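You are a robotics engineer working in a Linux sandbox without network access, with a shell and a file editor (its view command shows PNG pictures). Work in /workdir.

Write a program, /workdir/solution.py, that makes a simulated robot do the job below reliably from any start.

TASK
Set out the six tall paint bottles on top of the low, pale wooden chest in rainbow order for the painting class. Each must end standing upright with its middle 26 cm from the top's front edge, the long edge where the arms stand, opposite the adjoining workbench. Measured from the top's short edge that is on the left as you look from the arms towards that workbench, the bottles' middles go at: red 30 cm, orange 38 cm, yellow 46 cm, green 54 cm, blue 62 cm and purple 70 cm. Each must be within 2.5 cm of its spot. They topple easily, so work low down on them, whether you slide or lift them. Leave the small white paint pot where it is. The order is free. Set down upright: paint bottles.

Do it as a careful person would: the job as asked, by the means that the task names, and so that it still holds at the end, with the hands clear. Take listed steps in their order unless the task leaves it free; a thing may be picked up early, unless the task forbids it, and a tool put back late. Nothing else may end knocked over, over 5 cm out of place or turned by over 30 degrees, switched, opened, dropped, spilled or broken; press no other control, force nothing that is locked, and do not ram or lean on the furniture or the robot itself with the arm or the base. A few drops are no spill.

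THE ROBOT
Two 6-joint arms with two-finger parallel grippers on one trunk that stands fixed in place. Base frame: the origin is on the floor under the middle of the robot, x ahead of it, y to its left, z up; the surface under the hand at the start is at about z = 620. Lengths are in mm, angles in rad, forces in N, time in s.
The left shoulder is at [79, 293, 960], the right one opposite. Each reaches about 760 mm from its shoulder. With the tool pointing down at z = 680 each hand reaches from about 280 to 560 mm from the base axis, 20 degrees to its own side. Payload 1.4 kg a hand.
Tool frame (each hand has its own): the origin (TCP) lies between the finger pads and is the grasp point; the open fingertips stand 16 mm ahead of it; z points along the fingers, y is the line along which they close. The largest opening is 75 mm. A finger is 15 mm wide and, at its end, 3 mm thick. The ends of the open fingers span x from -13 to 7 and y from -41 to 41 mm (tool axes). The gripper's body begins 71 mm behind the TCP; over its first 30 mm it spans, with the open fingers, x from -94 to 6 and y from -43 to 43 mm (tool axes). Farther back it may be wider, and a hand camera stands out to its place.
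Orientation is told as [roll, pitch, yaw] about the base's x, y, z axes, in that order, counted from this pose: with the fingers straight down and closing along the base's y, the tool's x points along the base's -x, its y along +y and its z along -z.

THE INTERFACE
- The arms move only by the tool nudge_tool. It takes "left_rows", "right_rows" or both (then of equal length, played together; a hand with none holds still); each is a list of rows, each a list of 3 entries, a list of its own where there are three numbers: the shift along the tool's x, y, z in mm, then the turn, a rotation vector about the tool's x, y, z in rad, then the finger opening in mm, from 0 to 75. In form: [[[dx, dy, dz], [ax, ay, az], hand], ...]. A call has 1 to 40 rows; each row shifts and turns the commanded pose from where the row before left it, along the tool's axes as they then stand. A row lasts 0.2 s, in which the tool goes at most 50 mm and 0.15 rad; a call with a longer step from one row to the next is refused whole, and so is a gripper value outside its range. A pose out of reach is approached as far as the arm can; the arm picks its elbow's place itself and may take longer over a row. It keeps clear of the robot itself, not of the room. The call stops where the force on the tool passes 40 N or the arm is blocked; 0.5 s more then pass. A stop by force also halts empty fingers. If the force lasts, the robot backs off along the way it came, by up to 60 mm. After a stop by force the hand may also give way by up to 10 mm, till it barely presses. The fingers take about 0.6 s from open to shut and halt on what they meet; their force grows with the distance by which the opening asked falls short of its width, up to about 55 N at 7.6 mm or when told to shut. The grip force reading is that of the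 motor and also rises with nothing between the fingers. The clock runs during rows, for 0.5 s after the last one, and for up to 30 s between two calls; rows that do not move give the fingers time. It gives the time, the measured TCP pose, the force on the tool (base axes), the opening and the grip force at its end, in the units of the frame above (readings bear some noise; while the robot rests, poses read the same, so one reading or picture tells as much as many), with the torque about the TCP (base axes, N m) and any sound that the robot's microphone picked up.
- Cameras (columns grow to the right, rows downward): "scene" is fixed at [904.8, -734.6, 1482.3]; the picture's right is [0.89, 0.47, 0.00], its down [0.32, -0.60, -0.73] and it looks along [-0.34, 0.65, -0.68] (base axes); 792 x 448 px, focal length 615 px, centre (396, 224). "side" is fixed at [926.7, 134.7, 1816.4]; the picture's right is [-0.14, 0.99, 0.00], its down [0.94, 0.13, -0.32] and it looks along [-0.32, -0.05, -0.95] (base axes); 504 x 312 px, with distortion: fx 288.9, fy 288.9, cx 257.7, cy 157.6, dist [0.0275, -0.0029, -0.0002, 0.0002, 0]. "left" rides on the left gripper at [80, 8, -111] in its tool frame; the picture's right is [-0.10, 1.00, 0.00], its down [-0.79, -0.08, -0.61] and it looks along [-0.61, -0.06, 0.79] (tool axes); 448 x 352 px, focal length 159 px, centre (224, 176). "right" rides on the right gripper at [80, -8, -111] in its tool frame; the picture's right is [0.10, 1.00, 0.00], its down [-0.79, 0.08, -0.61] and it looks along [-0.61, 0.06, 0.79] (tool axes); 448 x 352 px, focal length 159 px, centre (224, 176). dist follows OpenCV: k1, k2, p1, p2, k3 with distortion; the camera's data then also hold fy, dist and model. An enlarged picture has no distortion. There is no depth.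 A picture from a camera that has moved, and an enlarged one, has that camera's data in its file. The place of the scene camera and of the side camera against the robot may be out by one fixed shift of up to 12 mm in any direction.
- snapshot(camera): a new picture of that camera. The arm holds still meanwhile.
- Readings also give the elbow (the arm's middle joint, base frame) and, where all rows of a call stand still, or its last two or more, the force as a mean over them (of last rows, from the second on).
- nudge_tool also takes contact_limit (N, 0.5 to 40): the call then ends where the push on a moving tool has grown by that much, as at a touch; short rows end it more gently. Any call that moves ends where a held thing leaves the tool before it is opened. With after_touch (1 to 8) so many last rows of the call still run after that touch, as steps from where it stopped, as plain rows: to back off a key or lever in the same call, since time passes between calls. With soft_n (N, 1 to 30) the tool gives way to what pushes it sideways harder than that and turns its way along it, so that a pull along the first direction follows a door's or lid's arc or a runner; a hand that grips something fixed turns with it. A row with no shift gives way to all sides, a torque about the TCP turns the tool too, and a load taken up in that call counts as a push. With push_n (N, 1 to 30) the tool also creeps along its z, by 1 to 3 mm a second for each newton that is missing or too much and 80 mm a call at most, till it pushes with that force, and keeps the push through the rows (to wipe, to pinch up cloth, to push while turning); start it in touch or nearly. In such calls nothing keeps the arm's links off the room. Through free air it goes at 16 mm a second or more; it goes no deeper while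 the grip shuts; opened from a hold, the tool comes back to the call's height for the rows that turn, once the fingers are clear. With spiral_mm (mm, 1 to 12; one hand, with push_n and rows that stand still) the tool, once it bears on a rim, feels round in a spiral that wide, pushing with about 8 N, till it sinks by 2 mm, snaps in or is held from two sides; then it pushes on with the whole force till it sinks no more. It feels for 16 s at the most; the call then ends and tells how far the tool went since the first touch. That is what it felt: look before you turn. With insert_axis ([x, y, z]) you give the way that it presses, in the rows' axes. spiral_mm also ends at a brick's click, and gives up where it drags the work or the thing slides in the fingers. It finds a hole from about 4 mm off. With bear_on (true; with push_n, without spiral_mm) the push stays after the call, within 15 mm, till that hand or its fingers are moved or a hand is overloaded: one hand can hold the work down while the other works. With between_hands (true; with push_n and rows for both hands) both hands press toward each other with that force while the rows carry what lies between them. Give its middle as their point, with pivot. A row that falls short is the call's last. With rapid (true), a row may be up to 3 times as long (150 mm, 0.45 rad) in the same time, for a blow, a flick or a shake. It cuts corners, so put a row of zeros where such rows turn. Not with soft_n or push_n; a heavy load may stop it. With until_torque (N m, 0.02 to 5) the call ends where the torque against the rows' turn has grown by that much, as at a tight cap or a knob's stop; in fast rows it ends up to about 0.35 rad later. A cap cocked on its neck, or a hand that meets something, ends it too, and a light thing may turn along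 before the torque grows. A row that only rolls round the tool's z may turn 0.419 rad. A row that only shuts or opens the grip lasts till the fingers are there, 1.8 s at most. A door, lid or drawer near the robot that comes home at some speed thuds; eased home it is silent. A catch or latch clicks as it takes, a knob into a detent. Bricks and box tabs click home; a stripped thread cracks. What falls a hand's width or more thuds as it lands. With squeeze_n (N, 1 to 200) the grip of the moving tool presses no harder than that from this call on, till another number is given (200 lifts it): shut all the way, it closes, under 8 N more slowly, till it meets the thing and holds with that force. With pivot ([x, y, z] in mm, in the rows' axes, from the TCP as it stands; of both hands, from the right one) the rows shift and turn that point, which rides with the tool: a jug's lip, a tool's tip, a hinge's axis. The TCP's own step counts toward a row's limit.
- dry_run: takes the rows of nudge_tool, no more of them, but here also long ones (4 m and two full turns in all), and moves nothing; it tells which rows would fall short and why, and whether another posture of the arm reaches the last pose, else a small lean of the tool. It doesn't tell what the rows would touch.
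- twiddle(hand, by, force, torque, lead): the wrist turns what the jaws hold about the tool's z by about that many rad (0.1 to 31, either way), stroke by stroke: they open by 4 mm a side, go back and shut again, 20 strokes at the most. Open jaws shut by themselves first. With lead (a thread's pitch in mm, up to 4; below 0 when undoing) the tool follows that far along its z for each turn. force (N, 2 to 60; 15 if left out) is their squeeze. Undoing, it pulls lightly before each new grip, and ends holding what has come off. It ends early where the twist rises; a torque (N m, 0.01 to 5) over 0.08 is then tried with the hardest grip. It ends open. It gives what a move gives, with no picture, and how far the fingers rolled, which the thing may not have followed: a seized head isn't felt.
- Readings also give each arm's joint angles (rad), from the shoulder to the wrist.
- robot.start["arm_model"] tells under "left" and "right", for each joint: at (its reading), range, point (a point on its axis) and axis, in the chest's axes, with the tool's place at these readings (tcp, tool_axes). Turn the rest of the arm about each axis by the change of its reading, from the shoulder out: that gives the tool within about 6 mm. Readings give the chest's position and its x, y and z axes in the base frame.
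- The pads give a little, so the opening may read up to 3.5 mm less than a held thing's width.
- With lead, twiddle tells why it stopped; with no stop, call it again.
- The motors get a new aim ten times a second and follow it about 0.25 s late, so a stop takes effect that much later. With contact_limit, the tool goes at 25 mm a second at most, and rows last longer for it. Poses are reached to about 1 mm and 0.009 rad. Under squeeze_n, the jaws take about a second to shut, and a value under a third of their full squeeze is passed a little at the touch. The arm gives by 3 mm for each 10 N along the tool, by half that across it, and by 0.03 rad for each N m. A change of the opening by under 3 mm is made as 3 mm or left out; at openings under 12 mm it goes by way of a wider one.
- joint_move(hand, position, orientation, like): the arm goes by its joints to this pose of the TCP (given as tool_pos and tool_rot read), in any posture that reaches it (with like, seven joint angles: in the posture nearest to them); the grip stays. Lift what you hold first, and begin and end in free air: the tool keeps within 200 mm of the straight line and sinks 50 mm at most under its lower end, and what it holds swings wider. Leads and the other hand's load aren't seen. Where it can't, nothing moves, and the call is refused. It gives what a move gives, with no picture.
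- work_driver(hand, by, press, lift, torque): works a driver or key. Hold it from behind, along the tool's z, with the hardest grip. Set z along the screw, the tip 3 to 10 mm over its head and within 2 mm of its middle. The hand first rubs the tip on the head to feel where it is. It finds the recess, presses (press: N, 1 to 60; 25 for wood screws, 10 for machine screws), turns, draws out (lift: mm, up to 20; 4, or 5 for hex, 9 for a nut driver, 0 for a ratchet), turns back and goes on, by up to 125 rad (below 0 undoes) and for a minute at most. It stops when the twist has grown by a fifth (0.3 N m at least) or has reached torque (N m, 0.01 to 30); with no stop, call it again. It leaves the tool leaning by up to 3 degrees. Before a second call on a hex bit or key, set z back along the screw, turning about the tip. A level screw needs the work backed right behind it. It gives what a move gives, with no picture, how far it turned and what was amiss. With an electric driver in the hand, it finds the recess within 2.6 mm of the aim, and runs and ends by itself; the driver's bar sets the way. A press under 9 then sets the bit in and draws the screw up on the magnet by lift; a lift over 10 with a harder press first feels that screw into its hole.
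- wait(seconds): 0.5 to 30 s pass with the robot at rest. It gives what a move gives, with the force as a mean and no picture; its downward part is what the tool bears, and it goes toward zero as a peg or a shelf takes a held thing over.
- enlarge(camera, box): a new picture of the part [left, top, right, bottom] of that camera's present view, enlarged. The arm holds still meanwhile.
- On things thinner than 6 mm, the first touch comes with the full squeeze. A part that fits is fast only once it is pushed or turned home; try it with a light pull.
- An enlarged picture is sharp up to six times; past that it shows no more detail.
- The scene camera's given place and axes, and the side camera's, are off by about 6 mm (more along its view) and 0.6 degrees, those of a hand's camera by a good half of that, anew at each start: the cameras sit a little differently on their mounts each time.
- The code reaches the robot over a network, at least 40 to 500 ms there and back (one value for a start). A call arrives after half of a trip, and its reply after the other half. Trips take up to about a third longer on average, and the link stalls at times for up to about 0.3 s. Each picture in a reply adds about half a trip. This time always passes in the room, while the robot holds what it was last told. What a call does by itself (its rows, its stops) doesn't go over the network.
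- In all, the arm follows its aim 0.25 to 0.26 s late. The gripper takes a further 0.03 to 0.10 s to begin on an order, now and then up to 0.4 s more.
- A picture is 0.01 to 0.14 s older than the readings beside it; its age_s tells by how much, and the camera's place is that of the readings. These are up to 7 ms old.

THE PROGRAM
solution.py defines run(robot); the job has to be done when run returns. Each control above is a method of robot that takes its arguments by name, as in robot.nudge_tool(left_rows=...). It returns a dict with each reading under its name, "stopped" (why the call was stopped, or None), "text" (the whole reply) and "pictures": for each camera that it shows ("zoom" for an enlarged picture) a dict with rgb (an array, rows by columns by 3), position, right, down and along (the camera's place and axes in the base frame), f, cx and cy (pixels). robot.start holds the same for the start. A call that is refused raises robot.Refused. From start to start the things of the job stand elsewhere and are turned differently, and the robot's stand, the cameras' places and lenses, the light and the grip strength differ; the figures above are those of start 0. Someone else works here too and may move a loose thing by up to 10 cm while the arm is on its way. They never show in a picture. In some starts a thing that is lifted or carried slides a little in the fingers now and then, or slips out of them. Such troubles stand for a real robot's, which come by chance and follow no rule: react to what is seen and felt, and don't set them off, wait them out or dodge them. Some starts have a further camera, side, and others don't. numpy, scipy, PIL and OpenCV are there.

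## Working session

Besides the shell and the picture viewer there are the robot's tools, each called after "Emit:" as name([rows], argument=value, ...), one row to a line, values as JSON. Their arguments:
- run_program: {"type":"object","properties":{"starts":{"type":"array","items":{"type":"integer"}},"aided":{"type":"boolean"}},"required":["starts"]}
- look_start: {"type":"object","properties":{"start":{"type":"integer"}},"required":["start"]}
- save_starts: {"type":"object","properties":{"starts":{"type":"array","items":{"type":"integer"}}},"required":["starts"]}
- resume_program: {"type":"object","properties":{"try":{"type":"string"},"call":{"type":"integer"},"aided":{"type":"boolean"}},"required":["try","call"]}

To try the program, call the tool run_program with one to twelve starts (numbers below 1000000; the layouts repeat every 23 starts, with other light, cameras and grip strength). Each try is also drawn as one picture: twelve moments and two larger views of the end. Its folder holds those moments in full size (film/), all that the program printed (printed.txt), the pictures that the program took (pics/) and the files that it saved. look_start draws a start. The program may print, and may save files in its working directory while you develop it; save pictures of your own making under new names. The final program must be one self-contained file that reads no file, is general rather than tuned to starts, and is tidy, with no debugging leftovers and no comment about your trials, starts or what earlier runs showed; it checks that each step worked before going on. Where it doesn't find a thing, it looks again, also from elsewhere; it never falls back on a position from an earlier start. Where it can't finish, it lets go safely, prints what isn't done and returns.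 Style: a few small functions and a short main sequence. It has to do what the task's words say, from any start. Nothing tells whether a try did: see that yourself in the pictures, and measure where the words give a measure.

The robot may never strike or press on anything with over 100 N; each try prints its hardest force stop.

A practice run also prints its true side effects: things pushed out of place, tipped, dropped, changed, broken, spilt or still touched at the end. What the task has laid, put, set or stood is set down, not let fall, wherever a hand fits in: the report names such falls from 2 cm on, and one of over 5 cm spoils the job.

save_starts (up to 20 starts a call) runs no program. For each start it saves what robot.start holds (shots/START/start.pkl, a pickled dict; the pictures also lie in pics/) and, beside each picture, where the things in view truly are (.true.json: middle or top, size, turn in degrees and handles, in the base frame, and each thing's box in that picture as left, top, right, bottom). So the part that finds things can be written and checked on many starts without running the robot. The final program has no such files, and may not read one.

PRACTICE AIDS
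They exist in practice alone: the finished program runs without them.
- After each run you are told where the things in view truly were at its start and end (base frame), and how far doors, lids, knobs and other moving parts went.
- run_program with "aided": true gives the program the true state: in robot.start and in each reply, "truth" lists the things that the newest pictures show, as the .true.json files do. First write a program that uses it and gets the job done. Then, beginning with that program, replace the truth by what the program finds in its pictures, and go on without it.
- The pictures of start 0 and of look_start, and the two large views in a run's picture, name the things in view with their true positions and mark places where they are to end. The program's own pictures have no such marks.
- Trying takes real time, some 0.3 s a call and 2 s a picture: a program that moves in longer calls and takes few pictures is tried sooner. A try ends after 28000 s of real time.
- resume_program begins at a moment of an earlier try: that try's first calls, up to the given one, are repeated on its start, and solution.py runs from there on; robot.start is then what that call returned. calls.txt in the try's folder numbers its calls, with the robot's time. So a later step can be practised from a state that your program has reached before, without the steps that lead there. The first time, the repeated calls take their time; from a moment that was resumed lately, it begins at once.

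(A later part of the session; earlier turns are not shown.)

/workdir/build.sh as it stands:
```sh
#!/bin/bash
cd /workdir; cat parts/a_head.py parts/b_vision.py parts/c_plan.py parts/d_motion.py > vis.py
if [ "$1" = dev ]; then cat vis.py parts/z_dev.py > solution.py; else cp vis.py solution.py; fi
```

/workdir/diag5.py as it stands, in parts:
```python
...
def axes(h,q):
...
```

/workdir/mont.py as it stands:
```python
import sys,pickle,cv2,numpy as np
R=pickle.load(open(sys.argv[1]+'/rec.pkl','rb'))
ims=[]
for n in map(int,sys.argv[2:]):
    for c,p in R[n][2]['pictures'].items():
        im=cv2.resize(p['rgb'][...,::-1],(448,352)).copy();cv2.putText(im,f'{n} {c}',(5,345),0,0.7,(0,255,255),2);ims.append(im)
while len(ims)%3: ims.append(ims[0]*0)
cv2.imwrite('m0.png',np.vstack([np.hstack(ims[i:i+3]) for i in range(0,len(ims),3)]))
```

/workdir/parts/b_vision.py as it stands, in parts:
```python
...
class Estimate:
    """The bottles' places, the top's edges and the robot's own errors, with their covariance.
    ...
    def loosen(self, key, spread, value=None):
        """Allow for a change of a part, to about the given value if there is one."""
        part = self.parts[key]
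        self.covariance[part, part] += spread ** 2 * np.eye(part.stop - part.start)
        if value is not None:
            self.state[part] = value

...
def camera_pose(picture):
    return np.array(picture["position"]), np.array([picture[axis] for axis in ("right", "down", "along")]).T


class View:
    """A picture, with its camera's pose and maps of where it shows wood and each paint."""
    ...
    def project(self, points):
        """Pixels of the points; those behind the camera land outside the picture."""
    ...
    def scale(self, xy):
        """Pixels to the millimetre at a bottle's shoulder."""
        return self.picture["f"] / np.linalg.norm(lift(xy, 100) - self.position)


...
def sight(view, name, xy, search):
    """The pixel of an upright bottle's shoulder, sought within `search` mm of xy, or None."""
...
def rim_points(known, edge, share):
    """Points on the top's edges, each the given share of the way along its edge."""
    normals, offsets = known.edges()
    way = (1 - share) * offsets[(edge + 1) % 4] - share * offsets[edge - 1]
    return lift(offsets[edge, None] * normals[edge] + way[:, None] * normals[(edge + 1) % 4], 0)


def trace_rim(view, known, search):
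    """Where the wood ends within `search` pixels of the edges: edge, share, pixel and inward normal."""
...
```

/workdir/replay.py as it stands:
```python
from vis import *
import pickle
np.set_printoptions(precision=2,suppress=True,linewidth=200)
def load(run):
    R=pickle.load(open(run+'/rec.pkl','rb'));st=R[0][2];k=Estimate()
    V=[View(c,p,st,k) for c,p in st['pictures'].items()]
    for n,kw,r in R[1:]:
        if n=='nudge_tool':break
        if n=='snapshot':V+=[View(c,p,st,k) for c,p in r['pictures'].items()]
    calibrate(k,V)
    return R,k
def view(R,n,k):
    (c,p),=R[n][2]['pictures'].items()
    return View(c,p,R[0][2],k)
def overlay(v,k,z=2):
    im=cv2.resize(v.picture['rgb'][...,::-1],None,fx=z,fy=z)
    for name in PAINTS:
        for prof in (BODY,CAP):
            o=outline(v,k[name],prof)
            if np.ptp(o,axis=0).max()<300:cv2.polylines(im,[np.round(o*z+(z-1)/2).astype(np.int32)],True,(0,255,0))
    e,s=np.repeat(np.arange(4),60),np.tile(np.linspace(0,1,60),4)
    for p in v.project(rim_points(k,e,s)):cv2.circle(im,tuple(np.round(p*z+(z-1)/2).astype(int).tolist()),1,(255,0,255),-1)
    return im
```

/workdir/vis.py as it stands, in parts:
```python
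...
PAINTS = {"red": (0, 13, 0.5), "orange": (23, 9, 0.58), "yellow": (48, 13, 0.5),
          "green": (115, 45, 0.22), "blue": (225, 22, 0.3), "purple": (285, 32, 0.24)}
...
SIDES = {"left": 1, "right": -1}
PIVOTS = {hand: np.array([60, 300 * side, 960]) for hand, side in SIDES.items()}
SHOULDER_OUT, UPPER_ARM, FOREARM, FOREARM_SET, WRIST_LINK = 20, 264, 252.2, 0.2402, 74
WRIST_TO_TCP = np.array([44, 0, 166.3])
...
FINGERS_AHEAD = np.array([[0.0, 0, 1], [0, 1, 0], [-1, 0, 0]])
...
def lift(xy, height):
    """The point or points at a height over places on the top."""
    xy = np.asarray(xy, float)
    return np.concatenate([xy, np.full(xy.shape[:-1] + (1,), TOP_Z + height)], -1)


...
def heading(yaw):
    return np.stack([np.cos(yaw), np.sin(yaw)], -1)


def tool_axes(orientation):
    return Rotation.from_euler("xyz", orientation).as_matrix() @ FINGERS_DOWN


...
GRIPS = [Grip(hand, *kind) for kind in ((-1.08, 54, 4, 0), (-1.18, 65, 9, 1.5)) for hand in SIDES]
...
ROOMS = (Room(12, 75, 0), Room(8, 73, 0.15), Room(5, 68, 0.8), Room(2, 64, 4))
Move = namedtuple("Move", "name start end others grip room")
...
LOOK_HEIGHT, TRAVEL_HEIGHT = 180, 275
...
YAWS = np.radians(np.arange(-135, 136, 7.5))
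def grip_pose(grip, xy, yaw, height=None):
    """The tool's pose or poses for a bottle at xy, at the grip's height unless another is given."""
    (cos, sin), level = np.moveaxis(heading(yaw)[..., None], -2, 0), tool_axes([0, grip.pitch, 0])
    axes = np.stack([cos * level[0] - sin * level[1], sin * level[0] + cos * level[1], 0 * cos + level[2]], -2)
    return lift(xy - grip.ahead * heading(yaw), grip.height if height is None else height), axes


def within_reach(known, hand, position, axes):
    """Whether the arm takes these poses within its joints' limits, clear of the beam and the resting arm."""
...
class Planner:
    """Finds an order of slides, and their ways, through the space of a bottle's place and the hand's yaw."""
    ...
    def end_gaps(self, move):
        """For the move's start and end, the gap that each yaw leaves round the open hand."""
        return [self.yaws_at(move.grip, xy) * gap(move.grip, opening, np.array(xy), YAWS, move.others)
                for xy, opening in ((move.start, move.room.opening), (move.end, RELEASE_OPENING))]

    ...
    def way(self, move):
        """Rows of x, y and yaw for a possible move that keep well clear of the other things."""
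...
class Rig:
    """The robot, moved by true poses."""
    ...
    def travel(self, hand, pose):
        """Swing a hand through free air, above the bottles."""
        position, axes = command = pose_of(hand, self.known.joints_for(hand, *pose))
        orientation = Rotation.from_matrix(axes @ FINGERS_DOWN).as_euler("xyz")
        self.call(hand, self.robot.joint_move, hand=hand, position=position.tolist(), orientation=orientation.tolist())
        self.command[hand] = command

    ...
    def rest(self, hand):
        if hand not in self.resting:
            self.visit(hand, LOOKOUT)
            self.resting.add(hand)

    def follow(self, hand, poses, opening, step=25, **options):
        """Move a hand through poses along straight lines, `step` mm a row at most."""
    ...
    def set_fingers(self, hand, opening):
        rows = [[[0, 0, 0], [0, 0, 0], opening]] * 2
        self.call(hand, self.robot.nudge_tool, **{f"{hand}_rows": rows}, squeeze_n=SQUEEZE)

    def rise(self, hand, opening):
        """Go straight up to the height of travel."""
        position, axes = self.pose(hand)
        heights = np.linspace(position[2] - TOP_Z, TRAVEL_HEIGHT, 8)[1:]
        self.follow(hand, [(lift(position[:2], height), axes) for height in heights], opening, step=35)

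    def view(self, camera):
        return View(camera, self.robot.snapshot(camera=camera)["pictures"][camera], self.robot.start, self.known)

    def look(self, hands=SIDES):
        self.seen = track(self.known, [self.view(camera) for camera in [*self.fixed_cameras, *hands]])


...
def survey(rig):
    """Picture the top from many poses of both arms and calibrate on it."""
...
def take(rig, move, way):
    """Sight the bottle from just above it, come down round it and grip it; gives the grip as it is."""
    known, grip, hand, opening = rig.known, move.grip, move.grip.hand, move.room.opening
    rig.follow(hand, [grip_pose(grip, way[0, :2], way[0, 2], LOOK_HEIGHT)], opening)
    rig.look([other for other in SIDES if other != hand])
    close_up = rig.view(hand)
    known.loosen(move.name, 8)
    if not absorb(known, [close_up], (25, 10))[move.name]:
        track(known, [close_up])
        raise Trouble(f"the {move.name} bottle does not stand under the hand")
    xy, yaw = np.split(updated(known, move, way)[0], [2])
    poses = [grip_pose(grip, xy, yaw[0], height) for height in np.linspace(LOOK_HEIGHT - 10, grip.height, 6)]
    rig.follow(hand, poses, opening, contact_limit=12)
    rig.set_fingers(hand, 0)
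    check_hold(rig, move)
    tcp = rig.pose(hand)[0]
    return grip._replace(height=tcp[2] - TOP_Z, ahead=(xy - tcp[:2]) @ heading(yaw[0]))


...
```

View /workdir/m0.png

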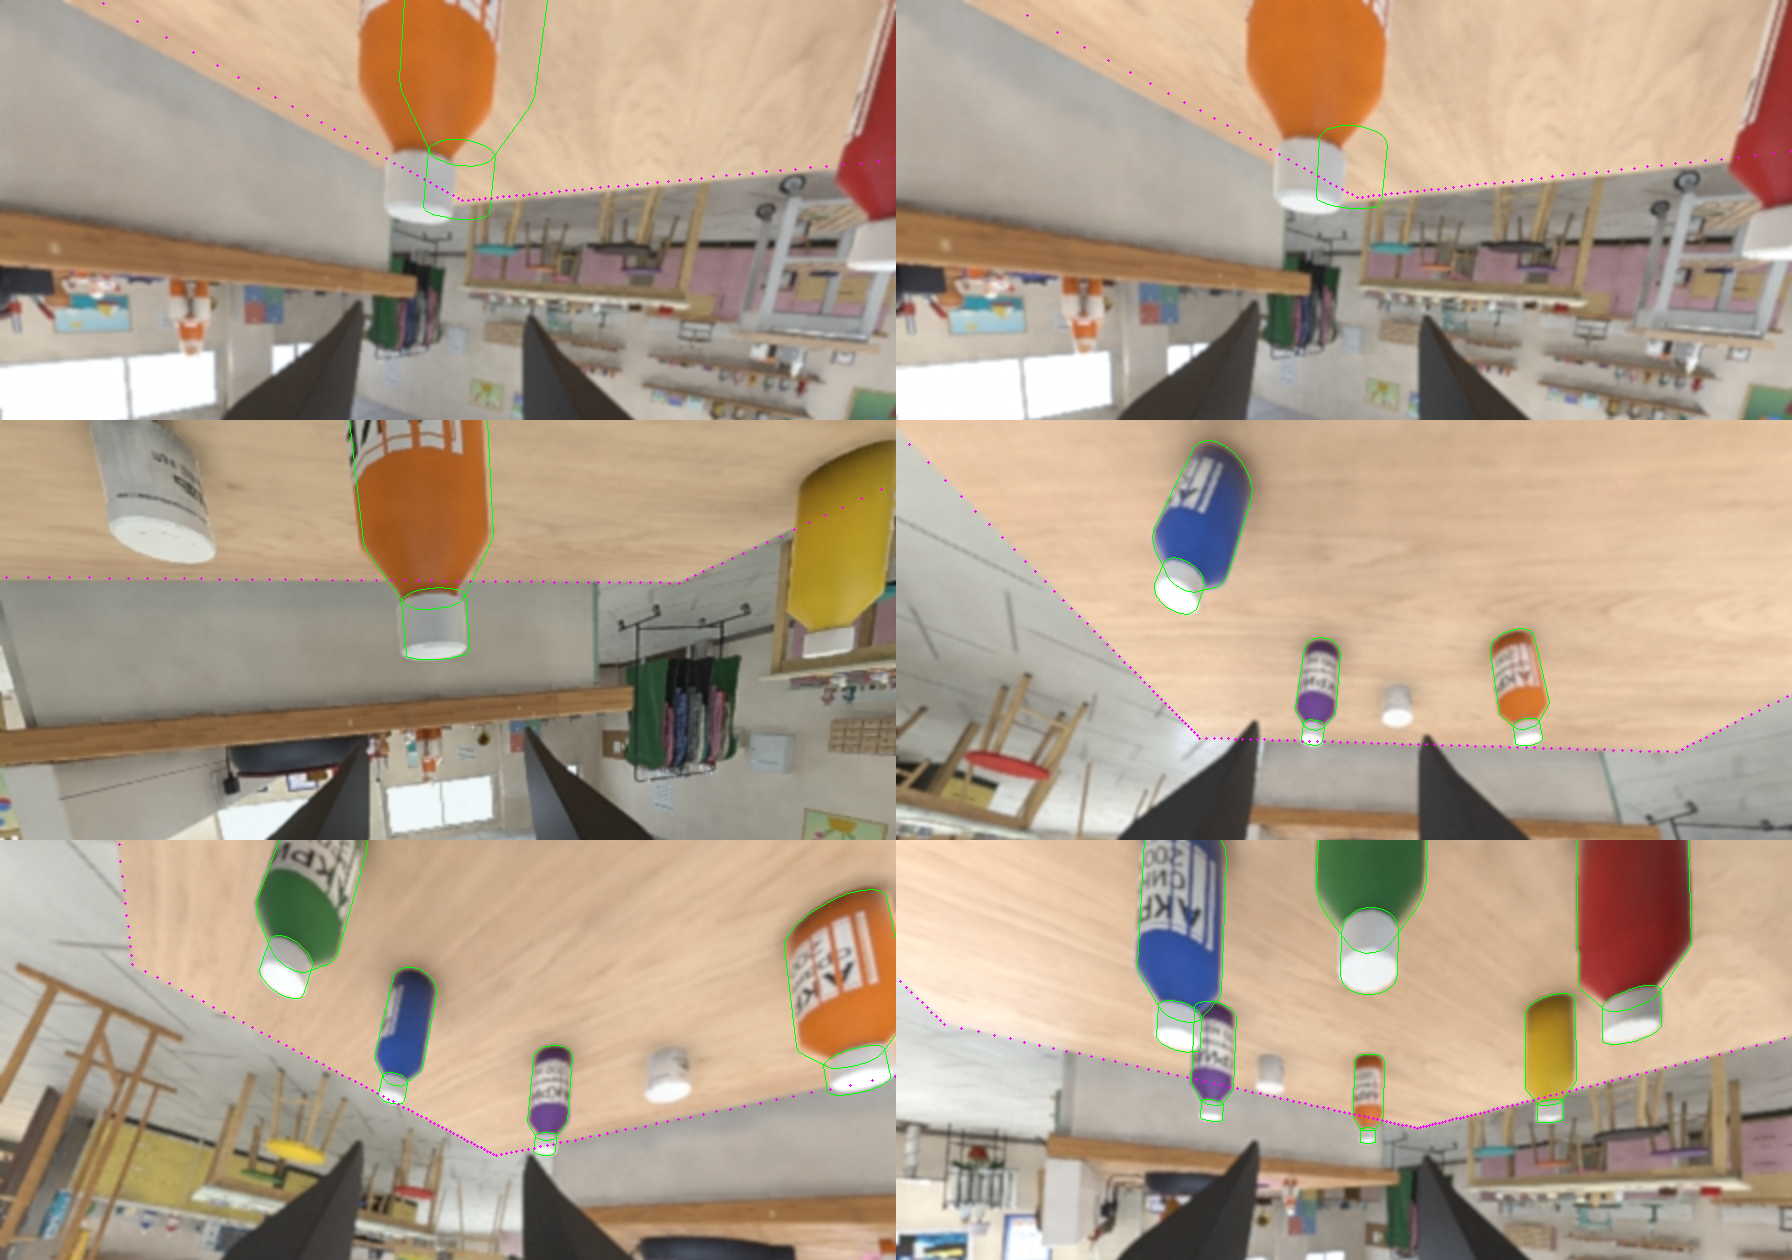

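```bash
cd /workdir; cat boxfit.py; cat diag8.py; python - <<'EOF'
import pickle
R=pickle.load(open('/workdir/runs/010_start13/rec.pkl','rb'))
for t in R[55][2]['truth']:print(t)
print(R[0][2]['arm_model']['right'])
EOF
```

```text
from vis0 import *
import json
np.set_printoptions(precision=2,suppress=True,linewidth=150)
ALL=np.vstack([ring(0,26),ring(100,26),ring(142,15)])
def boxfit(i,n,c,free=False):
    t=[x for x in json.load(open(f'shots/{i}/pics/000_{n}.true.json'))['things'] if x['name'] in('paint bottle','paint pot') and 'box' in x]
    def res(e):
        out=[]
        for x in t:
            u,_=proj(c,(ALL if 'bottle' in x['name'] else np.vstack([ring(0,24),ring(52,24)]))+[*x['centre'][:2],0],e[:8]);u=u+.5
            out+=list(np.r_[u.min(0)-e[8],u.max(0)+e[8]]-x['box']-[.5]*4*np.array(1)*0)
        return np.r_[out,e[:8]/[15,15,15,.07,.07,.07,.05 if free else 1e-4,.02 if free else 1e-4]*.4,e[8]]
    e=np.zeros(9)
    for sc in (5,2,.7):r=least_squares(res,e,loss='cauchy',f_scale=sc,x_scale=[1,1,1,.01,.01,.01,.01,.01,1]);e=r.x
    return e,np.median(abs(r.fun[:-9])),len(t)
if __name__=='__main__':
  for free in (False,True):
    out={}
    for i in range(40):
        s=pickle.load(open(f'shots/{i}/start.pkl','rb'))
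        for n,c in s['pictures'].items():
            e,m,k=boxfit(i,n,c,free)
            out.setdefault(n,[]).append(np.r_[e[:3],np.degrees(e[3:6]),e[6:8]*100,e[8],m,k])
            if i<3 and not free:print(i,n,out[n][-1])
    for n,v in out.items():print(n,np.mean(v,0),np.std(v,0),np.abs(v).max(0),sep='\n   ')
import re
src=open('diag5.py').read().split('def proj')[0].replace("print(st['arm_model']['right'])","");exec(src)
O=pickle.load(open('obs2.pkl','rb'))
def pose(c,e,ax):
    A=np.array([c['right'],c['down'],c['along']]);p0=np.array(c['position'])
    M=A.T@Rotation.from_rotvec(e[3:6]).as_matrix();pos=p0+e[:3]@A
    for d,(p,a) in list(zip(e[6:12],ax))[::-1]:
        Ri=Rotation.from_rotvec(d*a).as_matrix();pos=p+Ri@(pos-p);M=Ri@M
    Rb=Rotation.from_rotvec(e[17:20]).as_matrix()
    return ax[0][0]+Rb@(pos-ax[0][0])+e[14:17],Rb@M
def proj(c,P,e,ax):
    pos,M=pose(c,e,ax)
    l=(P-pos)@M;r=l[:,:2]/l[:,2:]
    return r*(1+e[13]*(r*r).sum(1,keepdims=True))*c['f']*(1+e[12])+[c['cx']-.5,c['cy']-.5]
Z=1e-6
RES=[]
for i,cam in sorted({k[:2] for k in O}):
    V=[o for k,o in O.items() if k[:2]==(i,cam)]
    for o in V:
        o['ax']=axes(cam,joints(cam,o['c'])[0])
        o['EP']=[np.array(x) for x in zip(*o['E'])];o['SP']=[np.array(x) for x in zip(*o['S'])]
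    def res(e):
        out=[]
        for o in V:
            if o['S']:P,px,s=o['SP'];out.append(((proj(o['c'],P,e,o['ax'])-px)/(.5+1.5*s[:,None])).ravel())
            P,px,N=o['EP'];out.append(((proj(o['c'],P,e,o['ax'])-px)*N).sum(1))
        return np.concatenate(out)
    out=[];es=[]
    for sp in ([8]*3+[.06]*3+[Z]*14,[3]*3+[.006]*3+[.05]*6+[Z]*8,[3]*3+[.006]*3+[.05]*6+[.02,.02]+[Z]*6,[3]*3+[.006]*3+[.05]*6+[Z,Z]+[10]*3+[.02]*3):
        f=lambda e:np.r_[res(e),e/sp]
        e=np.zeros(20)
        for soft in (10,1):r=least_squares(f,e,loss='soft_l1',f_scale=soft,x_scale=sp);e=r.x
        out.append(np.sqrt(np.mean(r.fun[:-20]**2)));es.append(e)
    e=es[1];RES.append(e)
    print(i,cam,'rms',[round(float(x),2) for x in out],'cam',e[:3],np.degrees(e[3:6]),'dq',np.degrees(e[6:12]),'| lens',es[2][12:14]*100,'| base',es[3][14:17],np.degrees(es[3][17:]))
R=np.array(RES);print(np.degrees(R[:,6:12].std(0)),R[:,:3].mean(0),R[:,:3].std(0));np.set_printoptions(precision=2);print(np.corrcoef(R[:,6:12].T));np.save('dq.npy',R)
{'name': 'paint bottle', 'centre': [502.0, 190.0, 691.0], 'size': [52.0, 52.0, 142.0], 'yaw': 170.0, 'tilt': 0, 'foot_top_z': [620.0, 762.0]}
{'name': 'plan chest top', 'top': [600.0, -10.0, 620.0], 'size': [988.0, 708.0], 'yaw': -90.0}
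{'name': 'paint bottle', 'centre': [677.0, 58.0, 691.0], 'size': [52.0, 52.0, 142.0], 'yaw': -13.0, 'tilt': 0, 'foot_top_z': [620.0, 762.0]}
{'name': 'paint bottle', 'centre': [428.0, 144.0, 691.0], 'size': [52.0, 52.0, 142.0], 'yaw': 171.0, 'tilt': 0, 'foot_top_z': [620.0, 762.0]}
{'name': 'paint bottle', 'centre': [367.0, -189.0, 691.0], 'size': [52.0, 52.0, 142.0], 'yaw': -152.0, 'tilt': 0, 'foot_top_z': [620.0, 762.0]}
{'name': 'paint bottle', 'centre': [493.0, -255.0, 691.0], 'size': [52.0, 52.0, 142.0], 'yaw': -26.0, 'tilt': 0, 'foot_top_z': [620.0, 762.0]}
{'name': 'paint bottle', 'centre': [692.0, -193.0, 691.0], 'size': [52.0, 52.0, 142.0], 'yaw': -106.0, 'tilt': 0, 'foot_top_z': [620.0, 762.0]}
{'name': 'paint pot', 'centre': [780.0, -80.0, 646.0], 'size': [48.0, 48.0, 52.0], 'yaw': 180.0, 'tilt': 0, 'foot_top_z': [620.0, 672.0]}
{'name': 'top plan chest drawer', 'centre': [531.0, -10.0, 532.0], 'handles': [[212.0, -10.0, 545.0]], 'moves': 'slides', 'axis': [-1.0, 0.0, 0.0], 'now': 0.0, 'shut_open': [0.0, 613.0]}
{'name': 'second plan chest drawer', 'centre': [531.0, -10.0, 431.0], 'handles': [[212.0, -10.0, 444.0]], 'moves': 'slides', 'axis': [-1.0, 0.0, 0.0], 'now': 0.0, 'shut_open': [0.0, 613.0]}
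{'at': [0.35203, 0.36268, 0.0, 1.68773, 1.08018, 1.56259, 0.35221], 'range': [[-2.58309, 3.01942], [-1.53589, 2.05949], [0.0, 0.0], [0.03491, 3.05433], [-1.53589, 1.53589], [0.03491, 3.10669], [-2.05949, 2.05949]], 'point': [[60.0, -300.0, -40.9], [78.8, -293.1, 0.0], [78.8, -293.1, 0.0], [166.7, -260.8, 246.8], [396.7, -176.3, 187.0], [434.5, -162.4, 113.4], [397.7, -175.6, 77.7]], 'axis': [[0.0, 0.0, 1.0], [-0.3448, 0.9387, 0.0], [0.0, 0.0, 0.0], [-0.3448, 0.9387, 0.0], [-0.3448, 0.9387, 0.0], [-0.9386, -0.3448, -0.011], [0.0075, 0.0116, -0.9999]], 'slides': [False, False, False, False, False, False, False], 'tcp': [354.7, -174.1, -53.6], 'tool_axes': [[-1.0, 0.0001, -0.0075], [0.0, 0.9999, 0.0116], [0.0075, 0.0116, -0.9999]]}
```

```bash
cd /workdir && ls runs/010_start13/pics | grep true | head -3; cat > d2.py <<'EOF'
from replay import *
from scipy.optimize import least_squares
import sys
run=sys.argv[1];hand=sys.argv[2]
R,k=load(run)
st=R[0][2]
def truth_of(r,prev):
    T=np.array([t['centre'][:2] for t in r['truth'] if t['name']=='paint bottle'])
    return T
# per picture: free camera pose against true things
cur={n:k[n]+[7,3] for n in PAINTS}
top=[t for t in st['truth'] if 'top' in t][0]['top']
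out=[]
for i,(n,kw,r) in enumerate(R):
    T=truth_of(r,None)
    if len(T)==6:
        from scipy.optimize import linear_sum_assignment
        C=np.linalg.norm(np.array(list(cur.values()))[:,None]-T,axis=2)**.5;a,b=linear_sum_assignment(C);cur={nm:T[j] for nm,j in zip(PAINTS,b)}
    if hand not in r['pictures']:continue
    v=View(hand,r['pictures'][hand],st,k)
    if out and any(np.abs(v.joints-o['q']).max()<0.05 for o in out):continue
    k2=Estimate();k2.state=k.state.copy()
    for nm in PAINTS:k2.loosen(nm,0,cur[nm])
    k2.loosen('top',0,[top[0],top[1],0]);v.position=v.position+[7,3,0]
    p0,A0=v.position.copy(),v.axes.copy();e=np.zeros(6)
    for search in (40,20,10,10):
        S=[(nm,px) for nm in PAINTS if (px:=sight(v,nm,k2[nm],search)) is not None]
        edge,share,pix,inw=trace_rim(v,k2,search/3)
        def res(e):
            v.position,v.axes=p0+e[:3],Rotation.from_rotvec(e[3:]).as_matrix()@A0
            return np.concatenate([(v.project(lift(k2[nm],100))-px)/(.5+1.5*v.scale(k2[nm])) for nm,px in S]+[((v.project(rim_points(k2,edge,share))-pix)*inw).sum(1)/1.2,e/[30,30,30,.05,.05,.05]])
        s=least_squares(res,e,loss='soft_l1',x_scale=[1,1,1,.003,.003,.003]);e=s.x;res(e)
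    sd=np.sqrt(np.diag(np.linalg.inv(s.jac.T@s.jac)))
    pn,An=camera_pose(v.picture)
    print(i,np.degrees(v.joints).round(),len(S),len(edge),'vs est',e[:3].round(),np.degrees(e[3:]).round(1),'sd',sd[:3].round(),np.degrees(sd[3:]).round(1),'vs read',(v.position-pn).round(),np.degrees(Rotation.from_matrix(v.axes@An.T).as_rotvec()).round(1))
    out.append(dict(q=v.joints,i=i,S=[(lift(k2[nm],100),px,.5+1.5*v.scale(k2[nm])) for nm,px in S],E=(rim_points(k2,edge,share),pix,inw),mount=v.mount,pic={a:b for a,b in v.picture.items() if a!='rgb'}))
pickle.dump(out,open(f'{run}/obs_{hand}.pkl','wb'))
EOF
python d2.py runs/010_start13 right; python d2.py runs/010_start13 left
```

```text
0 [20. 21. 83. 62.  1. 20.] 5 50 vs est [-1. -1. -1.] [ 0.1 -0.4 -0.2] sd [2. 2. 1.] [0.1 0.2 0.1] vs read [14. -5. 10.] [ 0.4  5.  -0.6]
15 [ 28.  23.  85.  30. -20.  33.] 3 41 vs est [-1. -1.  0.] [0.  0.1 0.1] sd [2. 3. 3.] [0.1 0.3 0.4] vs read [ 7. -9.  3.] [-0.8  5.2  0.8]
17 [ 43.  41.  57.  71. -41.  96.] 3 37 vs est [ 0. -2. -2.] [ 0.2 -0.3 -0.1] sd [3. 2. 2.] [0.2 0.2 0.3] vs read [ 11. -13.   1.] [-2.1  4.5 -0.4]
19 [ 12. -14. 144. -16.  14. -10.] 5 31 vs est [-0.  2.  1.] [-0.3  0.  -0.1] sd [2. 3. 2.] [0.2 0.2 0.4] vs read [ 4. -3. -5.] [0.1 5.3 1.3]
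21 [ -6.  29.  74.  66.  29. -97.] 6 35 vs est [-1.  1.  1.] [-0.4 -0.6 -0. ] sd [2. 1. 2.] [0.2 0.2 0.3] vs read [ 2.  1. -3.] [ 2.4  4.8 -0.4]
23 [-11.  37.  47.  79.   9. -72.] 5 44 vs est [-1.  1. -2.] [-0.2 -0.1  0.2] sd [3. 2. 2.] [0.2 0.3 0.2] vs read [ 6.  4. -3.] [ 3.2  4.9 -0.1]
25 [-44.   3.  93.  64.  47. -82.] 6 50 vs est [-1.  1.  2.] [-0.2 -0.2 -0. ] sd [2. 2. 3.] [0.2 0.2 0.2] vs read [ 7. 13. -2.] [ 5.3  2.2 -0. ]
55 [ 27.  72.  34.  -6.  20. -13.] 1 16 vs est [-15.   5.   2.] [-0.9  0.7  0. ] sd [ 9. 10.  8.] [0.5 0.4 1. ] vs read [-9. -8. -7.] [-2.3  5.8  1.7]
61 [ 27.  67.  27.   8.  21. -13.] 0 27 vs est [-10.   4.  -5.] [-0.3  1.1  0.9] sd [25. 28. 13.] [1.1 0.7 1.6] vs read [ -4.  -9. -13.] [-1.7  6.2  2.6]
67 [ 26.  74.  30.  -3.  21. -13.] 1 16 vs est [-17.   9.  -1.] [-0.8  0.7  0.5] sd [8. 8. 7.] [0.4 0.4 1. ] vs read [-10.  -3. -10.] [-2.   5.8  2.2]
74 [ 26.  69.  21.  12.  22. -13.] 0 27 vs est [-13.   5.  -7.] [-0.1  1.1  1.1] sd [25. 28. 14.] [1.2 0.8 1.6] vs read [ -7.  -8. -15.] [-1.4  6.2  2.8]
92 [-45.  -1.  95.  62.  46. -84.] 6 52 vs est [-1.  1.  0.] [ 0.  -0.1 -0.1] sd [2. 2. 3.] [0.2 0.2 0.2] vs read [ 7. 14. -6.] [5.5 2.2 0.1]
191 [ 26.  68.  47. -20.  23. -11.] 1 12 vs est [-1. 21. -4.] [-0.8 -0.1 -0.6] sd [16. 27.  9.] [1.  0.7 2. ] vs read [  6.   9. -15.] [-2.2  4.9  1.1]
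197 [ 26.  60.  45.  -9.  23. -11.] 1 21 vs est [-6. 11. -1.] [-1.   0.5 -0.6] sd [11. 27.  6.] [0.9 0.6 1.5] vs read [ -0.  -2. -11.] [-2.3  5.5  1.1]
225 [ 27.  64.  30.   8.  21. -13.] 1 24 vs est [-14.  12.  -5.] [-0.7  0.6  0.3] sd [11. 28.  7.] [0.9 0.7 1.4] vs read [ -8.  -1. -13.] [-2.   5.7  2. ]
343 [-11.  38.  92.  24.  59. -83.] 4 26 vs est [-1.  1.  3.] [-0.4 -0.2  0.3] sd [2. 2. 2.] [0.2 0.2 0.3] vs read [ 1.  1. -3.] [2.8 4.7 0.6]
353 [  7.  23.  97.   6.  52. -50.] 2 31 vs est [-4. -2.  4.] [-0.5 -0.1 -0.4] sd [5. 3. 3.] [0.3 0.2 0.5] vs read [-1. -8. -5.] [0.7 5.5 0.8]
359 [  0.  63.  47.   7.  48. -40.] 2 20 vs est [-8.  9.  1.] [-0.4  0.4  0.3] sd [8. 9. 4.] [0.3 0.3 0.9] vs read [-6.  4. -8.] [1.2 5.8 1.6]
365 [  0.  58.  40.  20.  48. -40.] 2 23 vs est [-8.  8. -3.] [-0.2  0.7  0.5] sd [6. 6. 4.] [0.3 0.3 0.7] vs read [ -6.   3. -11.] [1.4 6.  1.8]
0 [-25.  26.  68.  72.   0. -24.] 5 50 vs est [-1. -1. -1.] [ 0.1 -0.2  0.1] sd [2. 2. 1.] [0.1 0.2 0.1] vs read [0. 7. 2.] [ 1.2  1.  -1.2]
3 [-28.  24.  84.  30.  20. -32.] 2 40 vs est [-1. -1. -0.] [0.1 0.  0.2] sd [3. 4. 3.] [0.2 0.3 0.4] vs read [-4.  7. -1.] [ 1.8  1.3 -0.6]
5 [-43.  41.  58.  71.  41. -96.] 2 42 vs est [-1. -2. -1.] [-0.1 -0.3  0. ] sd [3. 2. 2.] [0.2 0.2 0.3] vs read [-6.  3. -2.] [ 1.5  1.1 -1. ]
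7 [-12. -14. 144. -17. -14.  10.] 6 32 vs est [ 1. -2.  1.] [ 0.3 -0.  -0. ] sd [2. 3. 2.] [0.1 0.2 0.3] vs read [-1.  7. -2.] [ 1.9  0.8 -0.3]
9 [  7.  29.  74.  66. -29.  97.] 6 32 vs est [-0. -4.  5.] [ 0.8 -0.3 -0. ] sd [3. 3. 3.] [0.3 0.2 0.3] vs read [ 6. -0.  5.] [ 1.3  0.3 -1.1]
11 [ 11.  37.  47.  79. -10.  72.] 4 41 vs est [ 2. -5.  1.] [ 0.2  0.2 -0.1] sd [4. 2. 3.] [0.3 0.3 0.2] vs read [ 8. -0.  3.] [ 0.8  1.3 -1.3]
13 [ 44.   3.  94.  64. -47.  81.] 6 45 vs est [-1. -3.  1.] [ 0.1 -0.2  0.1] sd [3. 4. 4.] [0.2 0.2 0.2] vs read [ 1.  2. -1.] [ 0.5  0.6 -0.7]
37 [-39.  28. 124. -37. -44.  29.] 3 11 vs est [-1. -4. -1.] [ 0.6 -0.2  0.4] sd [4. 7. 4.] [0.5 0.3 0.8] vs read [ 5.  7. -4.] [ 1.8 -0.5  0.3]
47 [  2.  43.  63.  63. -61.  92.] 4 29 vs est [-2. -1.  4.] [ 0.6 -0.1  0.3] sd [4. 2. 2.] [0.2 0.2 0.4] vs read [3. 5. 1.] [ 1.2  0.  -0.3]
93 [-43.  32. 106.   8.  60. -71.] 2 21 vs est [ 1. -0.  0.] [-0.  -0.2 -0.1] sd [4. 5. 3.] [0.2 0.2 0.7] vs read [-5.  7. -3.] [ 1.9  1.3 -0.5]
103 [  5.  65.  31.  11.  21. -14.] 0 3 vs est [-3. 17.  3.] [ 0.7  0.7 -0.7] sd [26. 20. 23.] [2.8 2.4 2.7] vs read [-8. 20. -1.] [ 1.7  2.8 -0.9]
110 [-29.  68.  43.   1.  37. -26.] 2 22 vs est [ 8. -0. -4.] [ 0.4 -0.   0.7] sd [8. 2. 5.] [0.3 0.3 1. ] vs read [ 3.  7. -9.] [2.3 1.5 0.5]
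116 [-29.  60.  39.  14.  37. -26.] 1 23 vs est [  6.   4. -10.] [ 0.5 -0.3  0.3] sd [ 6. 25.  6.] [0.8 0.5 1.4] vs read [  2.  11. -14.] [2.4 1.1 0.1]
177 [-32.  72.  37.   1.  48. -30.] 2 18 vs est [ 8.  1. -3.] [0.4 0.1 0.4] sd [9. 2. 5.] [0.3 0.3 0.9] vs read [ 3.  8. -8.] [2.3 1.6 0.3]
183 [-32.  62.  39.  11.  48. -30.] 1 21 vs est [  4.   4. -10.] [ 0.4 -0.6  0.1] sd [ 7. 25.  6.] [0.8 0.4 1.4] vs read [ -1.  11. -15.] [2.3 1.  0.1]
286 [-32.  69.  42.  -2.  48. -29.] 2 19 vs est [10.  1. -4.] [0.4 0.1 0.6] sd [9. 2. 5.] [0.3 0.3 1. ] vs read [ 5.  8. -9.] [2.3 1.7 0.6]
313 [  5.  72.  36.  -3.  21. -14.] 1 8 vs est [-2. -0.  4.] [-1.3  0.4 -1.8] sd [23. 14. 14.] [0.6 0.5 1.3] vs read [-7.  2. -0.] [-0.3  2.5 -1.9]
319 [  5.  62.  34.  10.  21. -14.] 0 2 vs est [-4. 13.  1.] [0.5 0.2 0.6] sd [26. 20. 23.] [2.7 2.3 2.7] vs read [-9. 15. -4.] [1.5 2.2 0.5]
326 [-62.  46.  89. -32.  15. -10.] 3 19 vs est [-1. -3. -2.] [ 0.9 -0.1  0. ] sd [2. 2. 2.] [0.3 0.2 0.4] vs read [ 2. 10. -6.] [ 3.1 -0.3 -0.1]
335 [-37.  30.  93. -19.  -8.   3.] 2 26 vs est [-4. -7. -1.] [0.7 0.  0.9] sd [5. 7. 4.] [0.3 0.3 0.9] vs read [-2.  5. -5.] [2.6 0.2 0.7]
```

```bash
cd /workdir && cat > d3.py <<'EOF'
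from vis import *
import pickle,sys
from scipy.optimize import least_squares
np.set_printoptions(precision=2,suppress=True,linewidth=220)
def rv(v):return Rotation.from_rotvec(v).as_matrix()
GROUPS={'dq':[.05]*6,'base':[15]*3,'cam':[3.5]*3+[.006]*3,'baserot':[.03]*3,'len':[8]*4,'sag':[.03,.03,.03],'gain':[.03]*6,'tilt':[.02]*8,'lens':[.02,.02],'tcp':[8]*3}
def fk(hand,q,P):
    q=q+P['dq']+P['gain']*q
    a,s,b,p,w,r=q
    # moments (normalised): reach of the masses beyond shoulder, elbow, wrist
    L=np.array([UPPER_ARM,FOREARM,WRIST_LINK])+P['len'][:3]
    dip=s+b+FOREARM_SET+p-np.pi/2
    hw=(74+100*np.cos(w))*np.cos(dip);he=FOREARM*np.sin(s+b);hs=UPPER_ARM*np.sin(s)
    s+=P['sag'][0]*(hs*2.6+he*1.7+hw)/1200;b+=P['sag'][1]*(he*1.7+hw)/600;p+=P['sag'][2]*hw/170
    t=P['tilt']
    M=rv(P['baserot'])@rv([0,0,a]);pos=PIVOTS[hand]+P['base']+M@[SHOULDER_OUT+P['len'][3],0,0]
    M=M@rv([t[0],0,0])@rv([0,s,0]);pos=pos+M@[0,0,L[0]]
    M=M@rv([t[1],0,t[2]])@rv([0,b,0]);pos=pos+M@[0,0,L[1]]
    M=M@rv([t[3],0,t[4]])@rv([0,p+FOREARM_SET-np.pi/2,0]);pos=pos+M@[L[2],0,0]
    M=M@rv([t[5],0,0])@rv([0,0,w])@rv([0,t[6],0])@rv([r,0,0])@FINGERS_AHEAD
    return pos+M@(WRIST_TO_TCP+P['tcp']),M
def residuals(hand,O,P):
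    out=[]
    for o in O:
        tcp,M=fk(hand,o['q'],P);mp,mA=o['mount'];pos=tcp+M@(mp+mA@P['cam'][:3]);A=M@mA@rv(P['cam'][3:]);c=o['pic']
        def proj(X):
            l=(X-pos)@A;r=l[:,:2]/l[:,2:];return r*(1+P['lens'][1]*(r*r).sum(1,keepdims=True))*c['f']*(1+P['lens'][0])+[c['cx']-.5,c['cy']-.5]
        rr=[]
        if o['S']:X,px,s=map(np.array,zip(*o['S']));rr.append(((proj(X)-px)/s[:,None]).ravel())
        X,px,N=o['E'];rr.append(((proj(X)-px)*N).sum(1)/1.2);out.append(np.concatenate(rr))
    return out
def fit(hand,O,use,G=GROUPS):
    sp=np.concatenate([G[g] for g in use])
    def unpack(x):
        P={g:np.zeros(len(v)) for g,v in G.items()};i=0
        for g in use:n=len(G[g]);P[g]=(x*sp)[i:i+n];i+=n
        return P
    f=lambda x:np.r_[np.concatenate(residuals(hand,O,unpack(x))),x]
    x=np.zeros(len(sp))
    for sc in (8,1):s=least_squares(f,x,loss='soft_l1',f_scale=sc);x=s.x
    return unpack(x),s.cost
def show(P,use):
    return ' '.join(f"{g}{np.degrees(P[g]) if g in('dq','baserot','sag','tilt') else P[g]*100 if g in('gain','lens') else P[g][:3] if g=='cam' else P[g]}" for g in use)
if __name__=='__main__':
  for hand in SIDES:
    O=pickle.load(open(f'{sys.argv[1]}/obs_{hand}.pkl','rb'))
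    for extra in ([],['base'],['base','sag'],['sag'],['base','baserot'],['base','len'],['base','gain'],['base','tilt'],['base','lens'],['base','sag','lens']):
        use=['dq','cam']+extra;P,c=fit(hand,O,use);print(hand,round(c,1),show(P,use))
EOF
python d3.py runs/010_start13
```

```text
left 263.9 dq[ 0.01  1.01 -0.66  0.95  0.56  1.33] cam[ 2.83  1.49 -1.8 ]
left 171.2 dq[-0.17 -0.13  0.71  0.86  0.51  1.27] cam[ 2.06  3.85 -5.96] base[ 8.78 -0.26 -4.14]
left 145.4 dq[-0.23 -1.27  1.02  1.38  0.57  1.18] cam[ 2.51  2.67 -4.04] base[ 8.23 -0.53 -7.07] sag[ 0.66 -0.55  0.55]
left 191.6 dq[-0.14  1.29 -0.9   1.2   0.63  1.25] cam[ 3.25 -0.05 -1.63] sag[-0.36 -0.28  0.76]
left 128.6 dq[-0.09  0.72  0.34  0.67  0.41  1.21] cam[ 3.63  4.85 -5.21] base[ 4.81 -1.78 -3.8 ] baserot[ 0.17 -0.62 -0.03]
left 155.0 dq[-0.26  0.11  0.05  1.17  0.56  1.24] cam[ 1.35  2.77 -5.07] base[11.52 -0.65 -4.06] len[-2.09  0.64 -2.93 -3.58]
left 144.8 dq[-0.23 -0.2   1.6   1.26  0.54  1.15] cam[ 1.8   0.04 -4.46] base[ 8.63 -0.26 -1.51] gain[-0.05 -0.69 -0.83 -0.87 -0.37  0.22]
left 149.6 dq[-0.72  0.17 -0.03  1.15  0.41  1.19] cam[ 0.74  5.07 -5.98] base[ 8.2   4.51 -6.15] tilt[ 0.33 -0.15  0.21 -0.28 -0.24  0.01  0.14  0.  ]
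left 168.6 dq[-0.17 -0.12  0.76  0.8   0.52  1.25] cam[ 1.75  3.24 -3.47] base[ 8.6  -0.33 -4.06] lens[-0.49 -0.17]
left 145.3 dq[-0.23 -1.26  1.03  1.37  0.57  1.18] cam[ 2.42  2.59 -3.77] base[ 8.26 -0.55 -7.03] sag[ 0.66 -0.55  0.55] lens[-0.02 -0.06]
right 503.3 dq[-0.39  4.57 -4.48  5.39  1.79  0.02] cam[-2.19 13.25  0.03]
right 352.0 dq[-0.05  1.53 -2.22  6.38  2.01  0.2 ] cam[ 6.06 10.88 -6.28] base[ 21.44  -5.22 -11.71]
right 227.0 dq[-0.   -0.64 -2.74  6.98  1.86  0.3 ] cam[ 3.51  6.54 -0.52] base[ 20.04  -5.72 -15.03] sag[0.86 1.33 0.67]
right 310.9 dq[-0.42  4.14 -5.9   6.24  1.53 -0.1 ] cam[-1.43  3.33  5.66] sag[-0.78  1.46  1.53]
right 329.6 dq[ 0.06  1.05 -2.54  7.03  2.21  0.51] cam[ 4.75  9.76 -5.23] base[ 20.37  -5.16 -15.74] baserot[-0.51 -0.2   0.02]
right 215.6 dq[ 0.03  0.8  -4.63  9.02  1.87  0.41] cam[ 3.77  5.38 -2.01] base[ 24.69  -4.11 -32.82] len[ -4.43  -7.9  -15.79   2.54]
right 227.8 dq[ 0.   -0.35  0.33  7.22  1.83  0.32] cam[ 3.91  9.49 -6.35] base[ 24.23  -3.39 -18.68] gain[ 0.01 -0.71 -1.61 -1.08  0.8   0.15]
right 300.5 dq[-0.51  1.31 -0.5   4.71  2.59  0.14] cam[ 5.64  9.83 -7.59] base[23.78 -3.09 -4.29] tilt[-1.24 -0.72 -0.33 -0.73  1.2   0.27  0.16  0.  ]
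right 334.3 dq[-0.08  1.72 -2.14  6.07  2.02  0.21] cam[ 5.41  9.75 -1.36] base[19.74 -5.48 -9.82] lens[-1.55  0.4 ]
right 225.6 dq[-0.01 -0.41 -2.84  6.83  1.86  0.29] cam[3.47 6.45 0.25] base[ 19.44  -5.74 -14.04] sag[0.76 1.46 0.62] lens[-0.38  0.17]
```

```bash
cd /workdir && sed -i 's/    rig.follow(hand, poses, opening, contact_limit=12)/    rig.follow(hand, poses, opening, step=12)/' parts/d_motion.py && ./build.sh && cat vis.py - > solution.py <<'EOF'

import pickle
def run(robot):
    rig = Rig(robot); survey(rig); k = rig.known; rng = np.random.default_rng(1); out = []
    for hand, s in SIDES.items():
        P = Planner(k); grip = [g for g in GRIPS if g.hand == hand][0]; best = None
        for name in PAINTS:
            xy = tuple(k[name]); others = tuple(tuple(k[n]) for n in PAINTS if n != name) + (tuple(k.pot),)
            m = Move(name, xy, xy, others, grip, ROOMS[0]); g = P.end_gaps(m)[0]
            score = min(g.max(), 25) - 0.02 * abs(np.linalg.norm(k[name] - PIVOTS[hand][:2]) - 450)
            if best is None or score > best[0]: best = (score, m, YAWS[ndimage.gaussian_filter1d(np.minimum(g, 40).astype(float), 1.5).argmax()])
        _, m, yaw = best; way = np.array([[*m.start, yaw]] * 2)
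        rig.rest(*set(SIDES) - {hand}); rig.travel(hand, grip_pose(grip, way[0, :2], yaw, TRAVEL_HEIGHT))
        g = take(rig, m, way)
        robot.nudge_tool(**{hand + "_rows": [[[0, 0, 0], [0, 0, 0], 0]] * 4}, squeeze_n=200)
        rig.rise(hand, 0); rig.view("scene"); n = 0
        while n < 45:
            r, az = rng.uniform(300, 720), rng.uniform(-1.1, 0.4) * s
            pos = np.array([*(PIVOTS[hand][:2] + r * heading(az)), rng.uniform(880, 1000)])
            axes = tool_axes([rng.uniform(-.35, .35), rng.uniform(-1.35, -0.55), az + rng.uniform(-1.2, 1.2)])
            if not within_reach(k, hand, pos, axes) or pos[1] * s < -150 or pos[0] < 300: continue
            try: rig.travel(hand, (pos, axes))
            except Trouble as t: print(t); continue
            r = robot.wait(seconds=0.5); n += 1
            out.append((hand, {a: b for a, b in r.items() if a not in ("pictures", "text")}))
        rig.travel(hand, grip_pose(grip, way[0, :2], yaw, TRAVEL_HEIGHT))
        rig.follow(hand, [grip_pose(g, way[0, :2], yaw, h) for h in np.linspace(TRAVEL_HEIGHT, g.height, 10)], 0, step=12)
        rig.set_fingers(hand, 70); rig.rise(hand, 70); rig.rest(hand); rig.look()
        pickle.dump((out, k.state), open("held.pkl", "wb"))
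EOF
```

```text
(no output)
```

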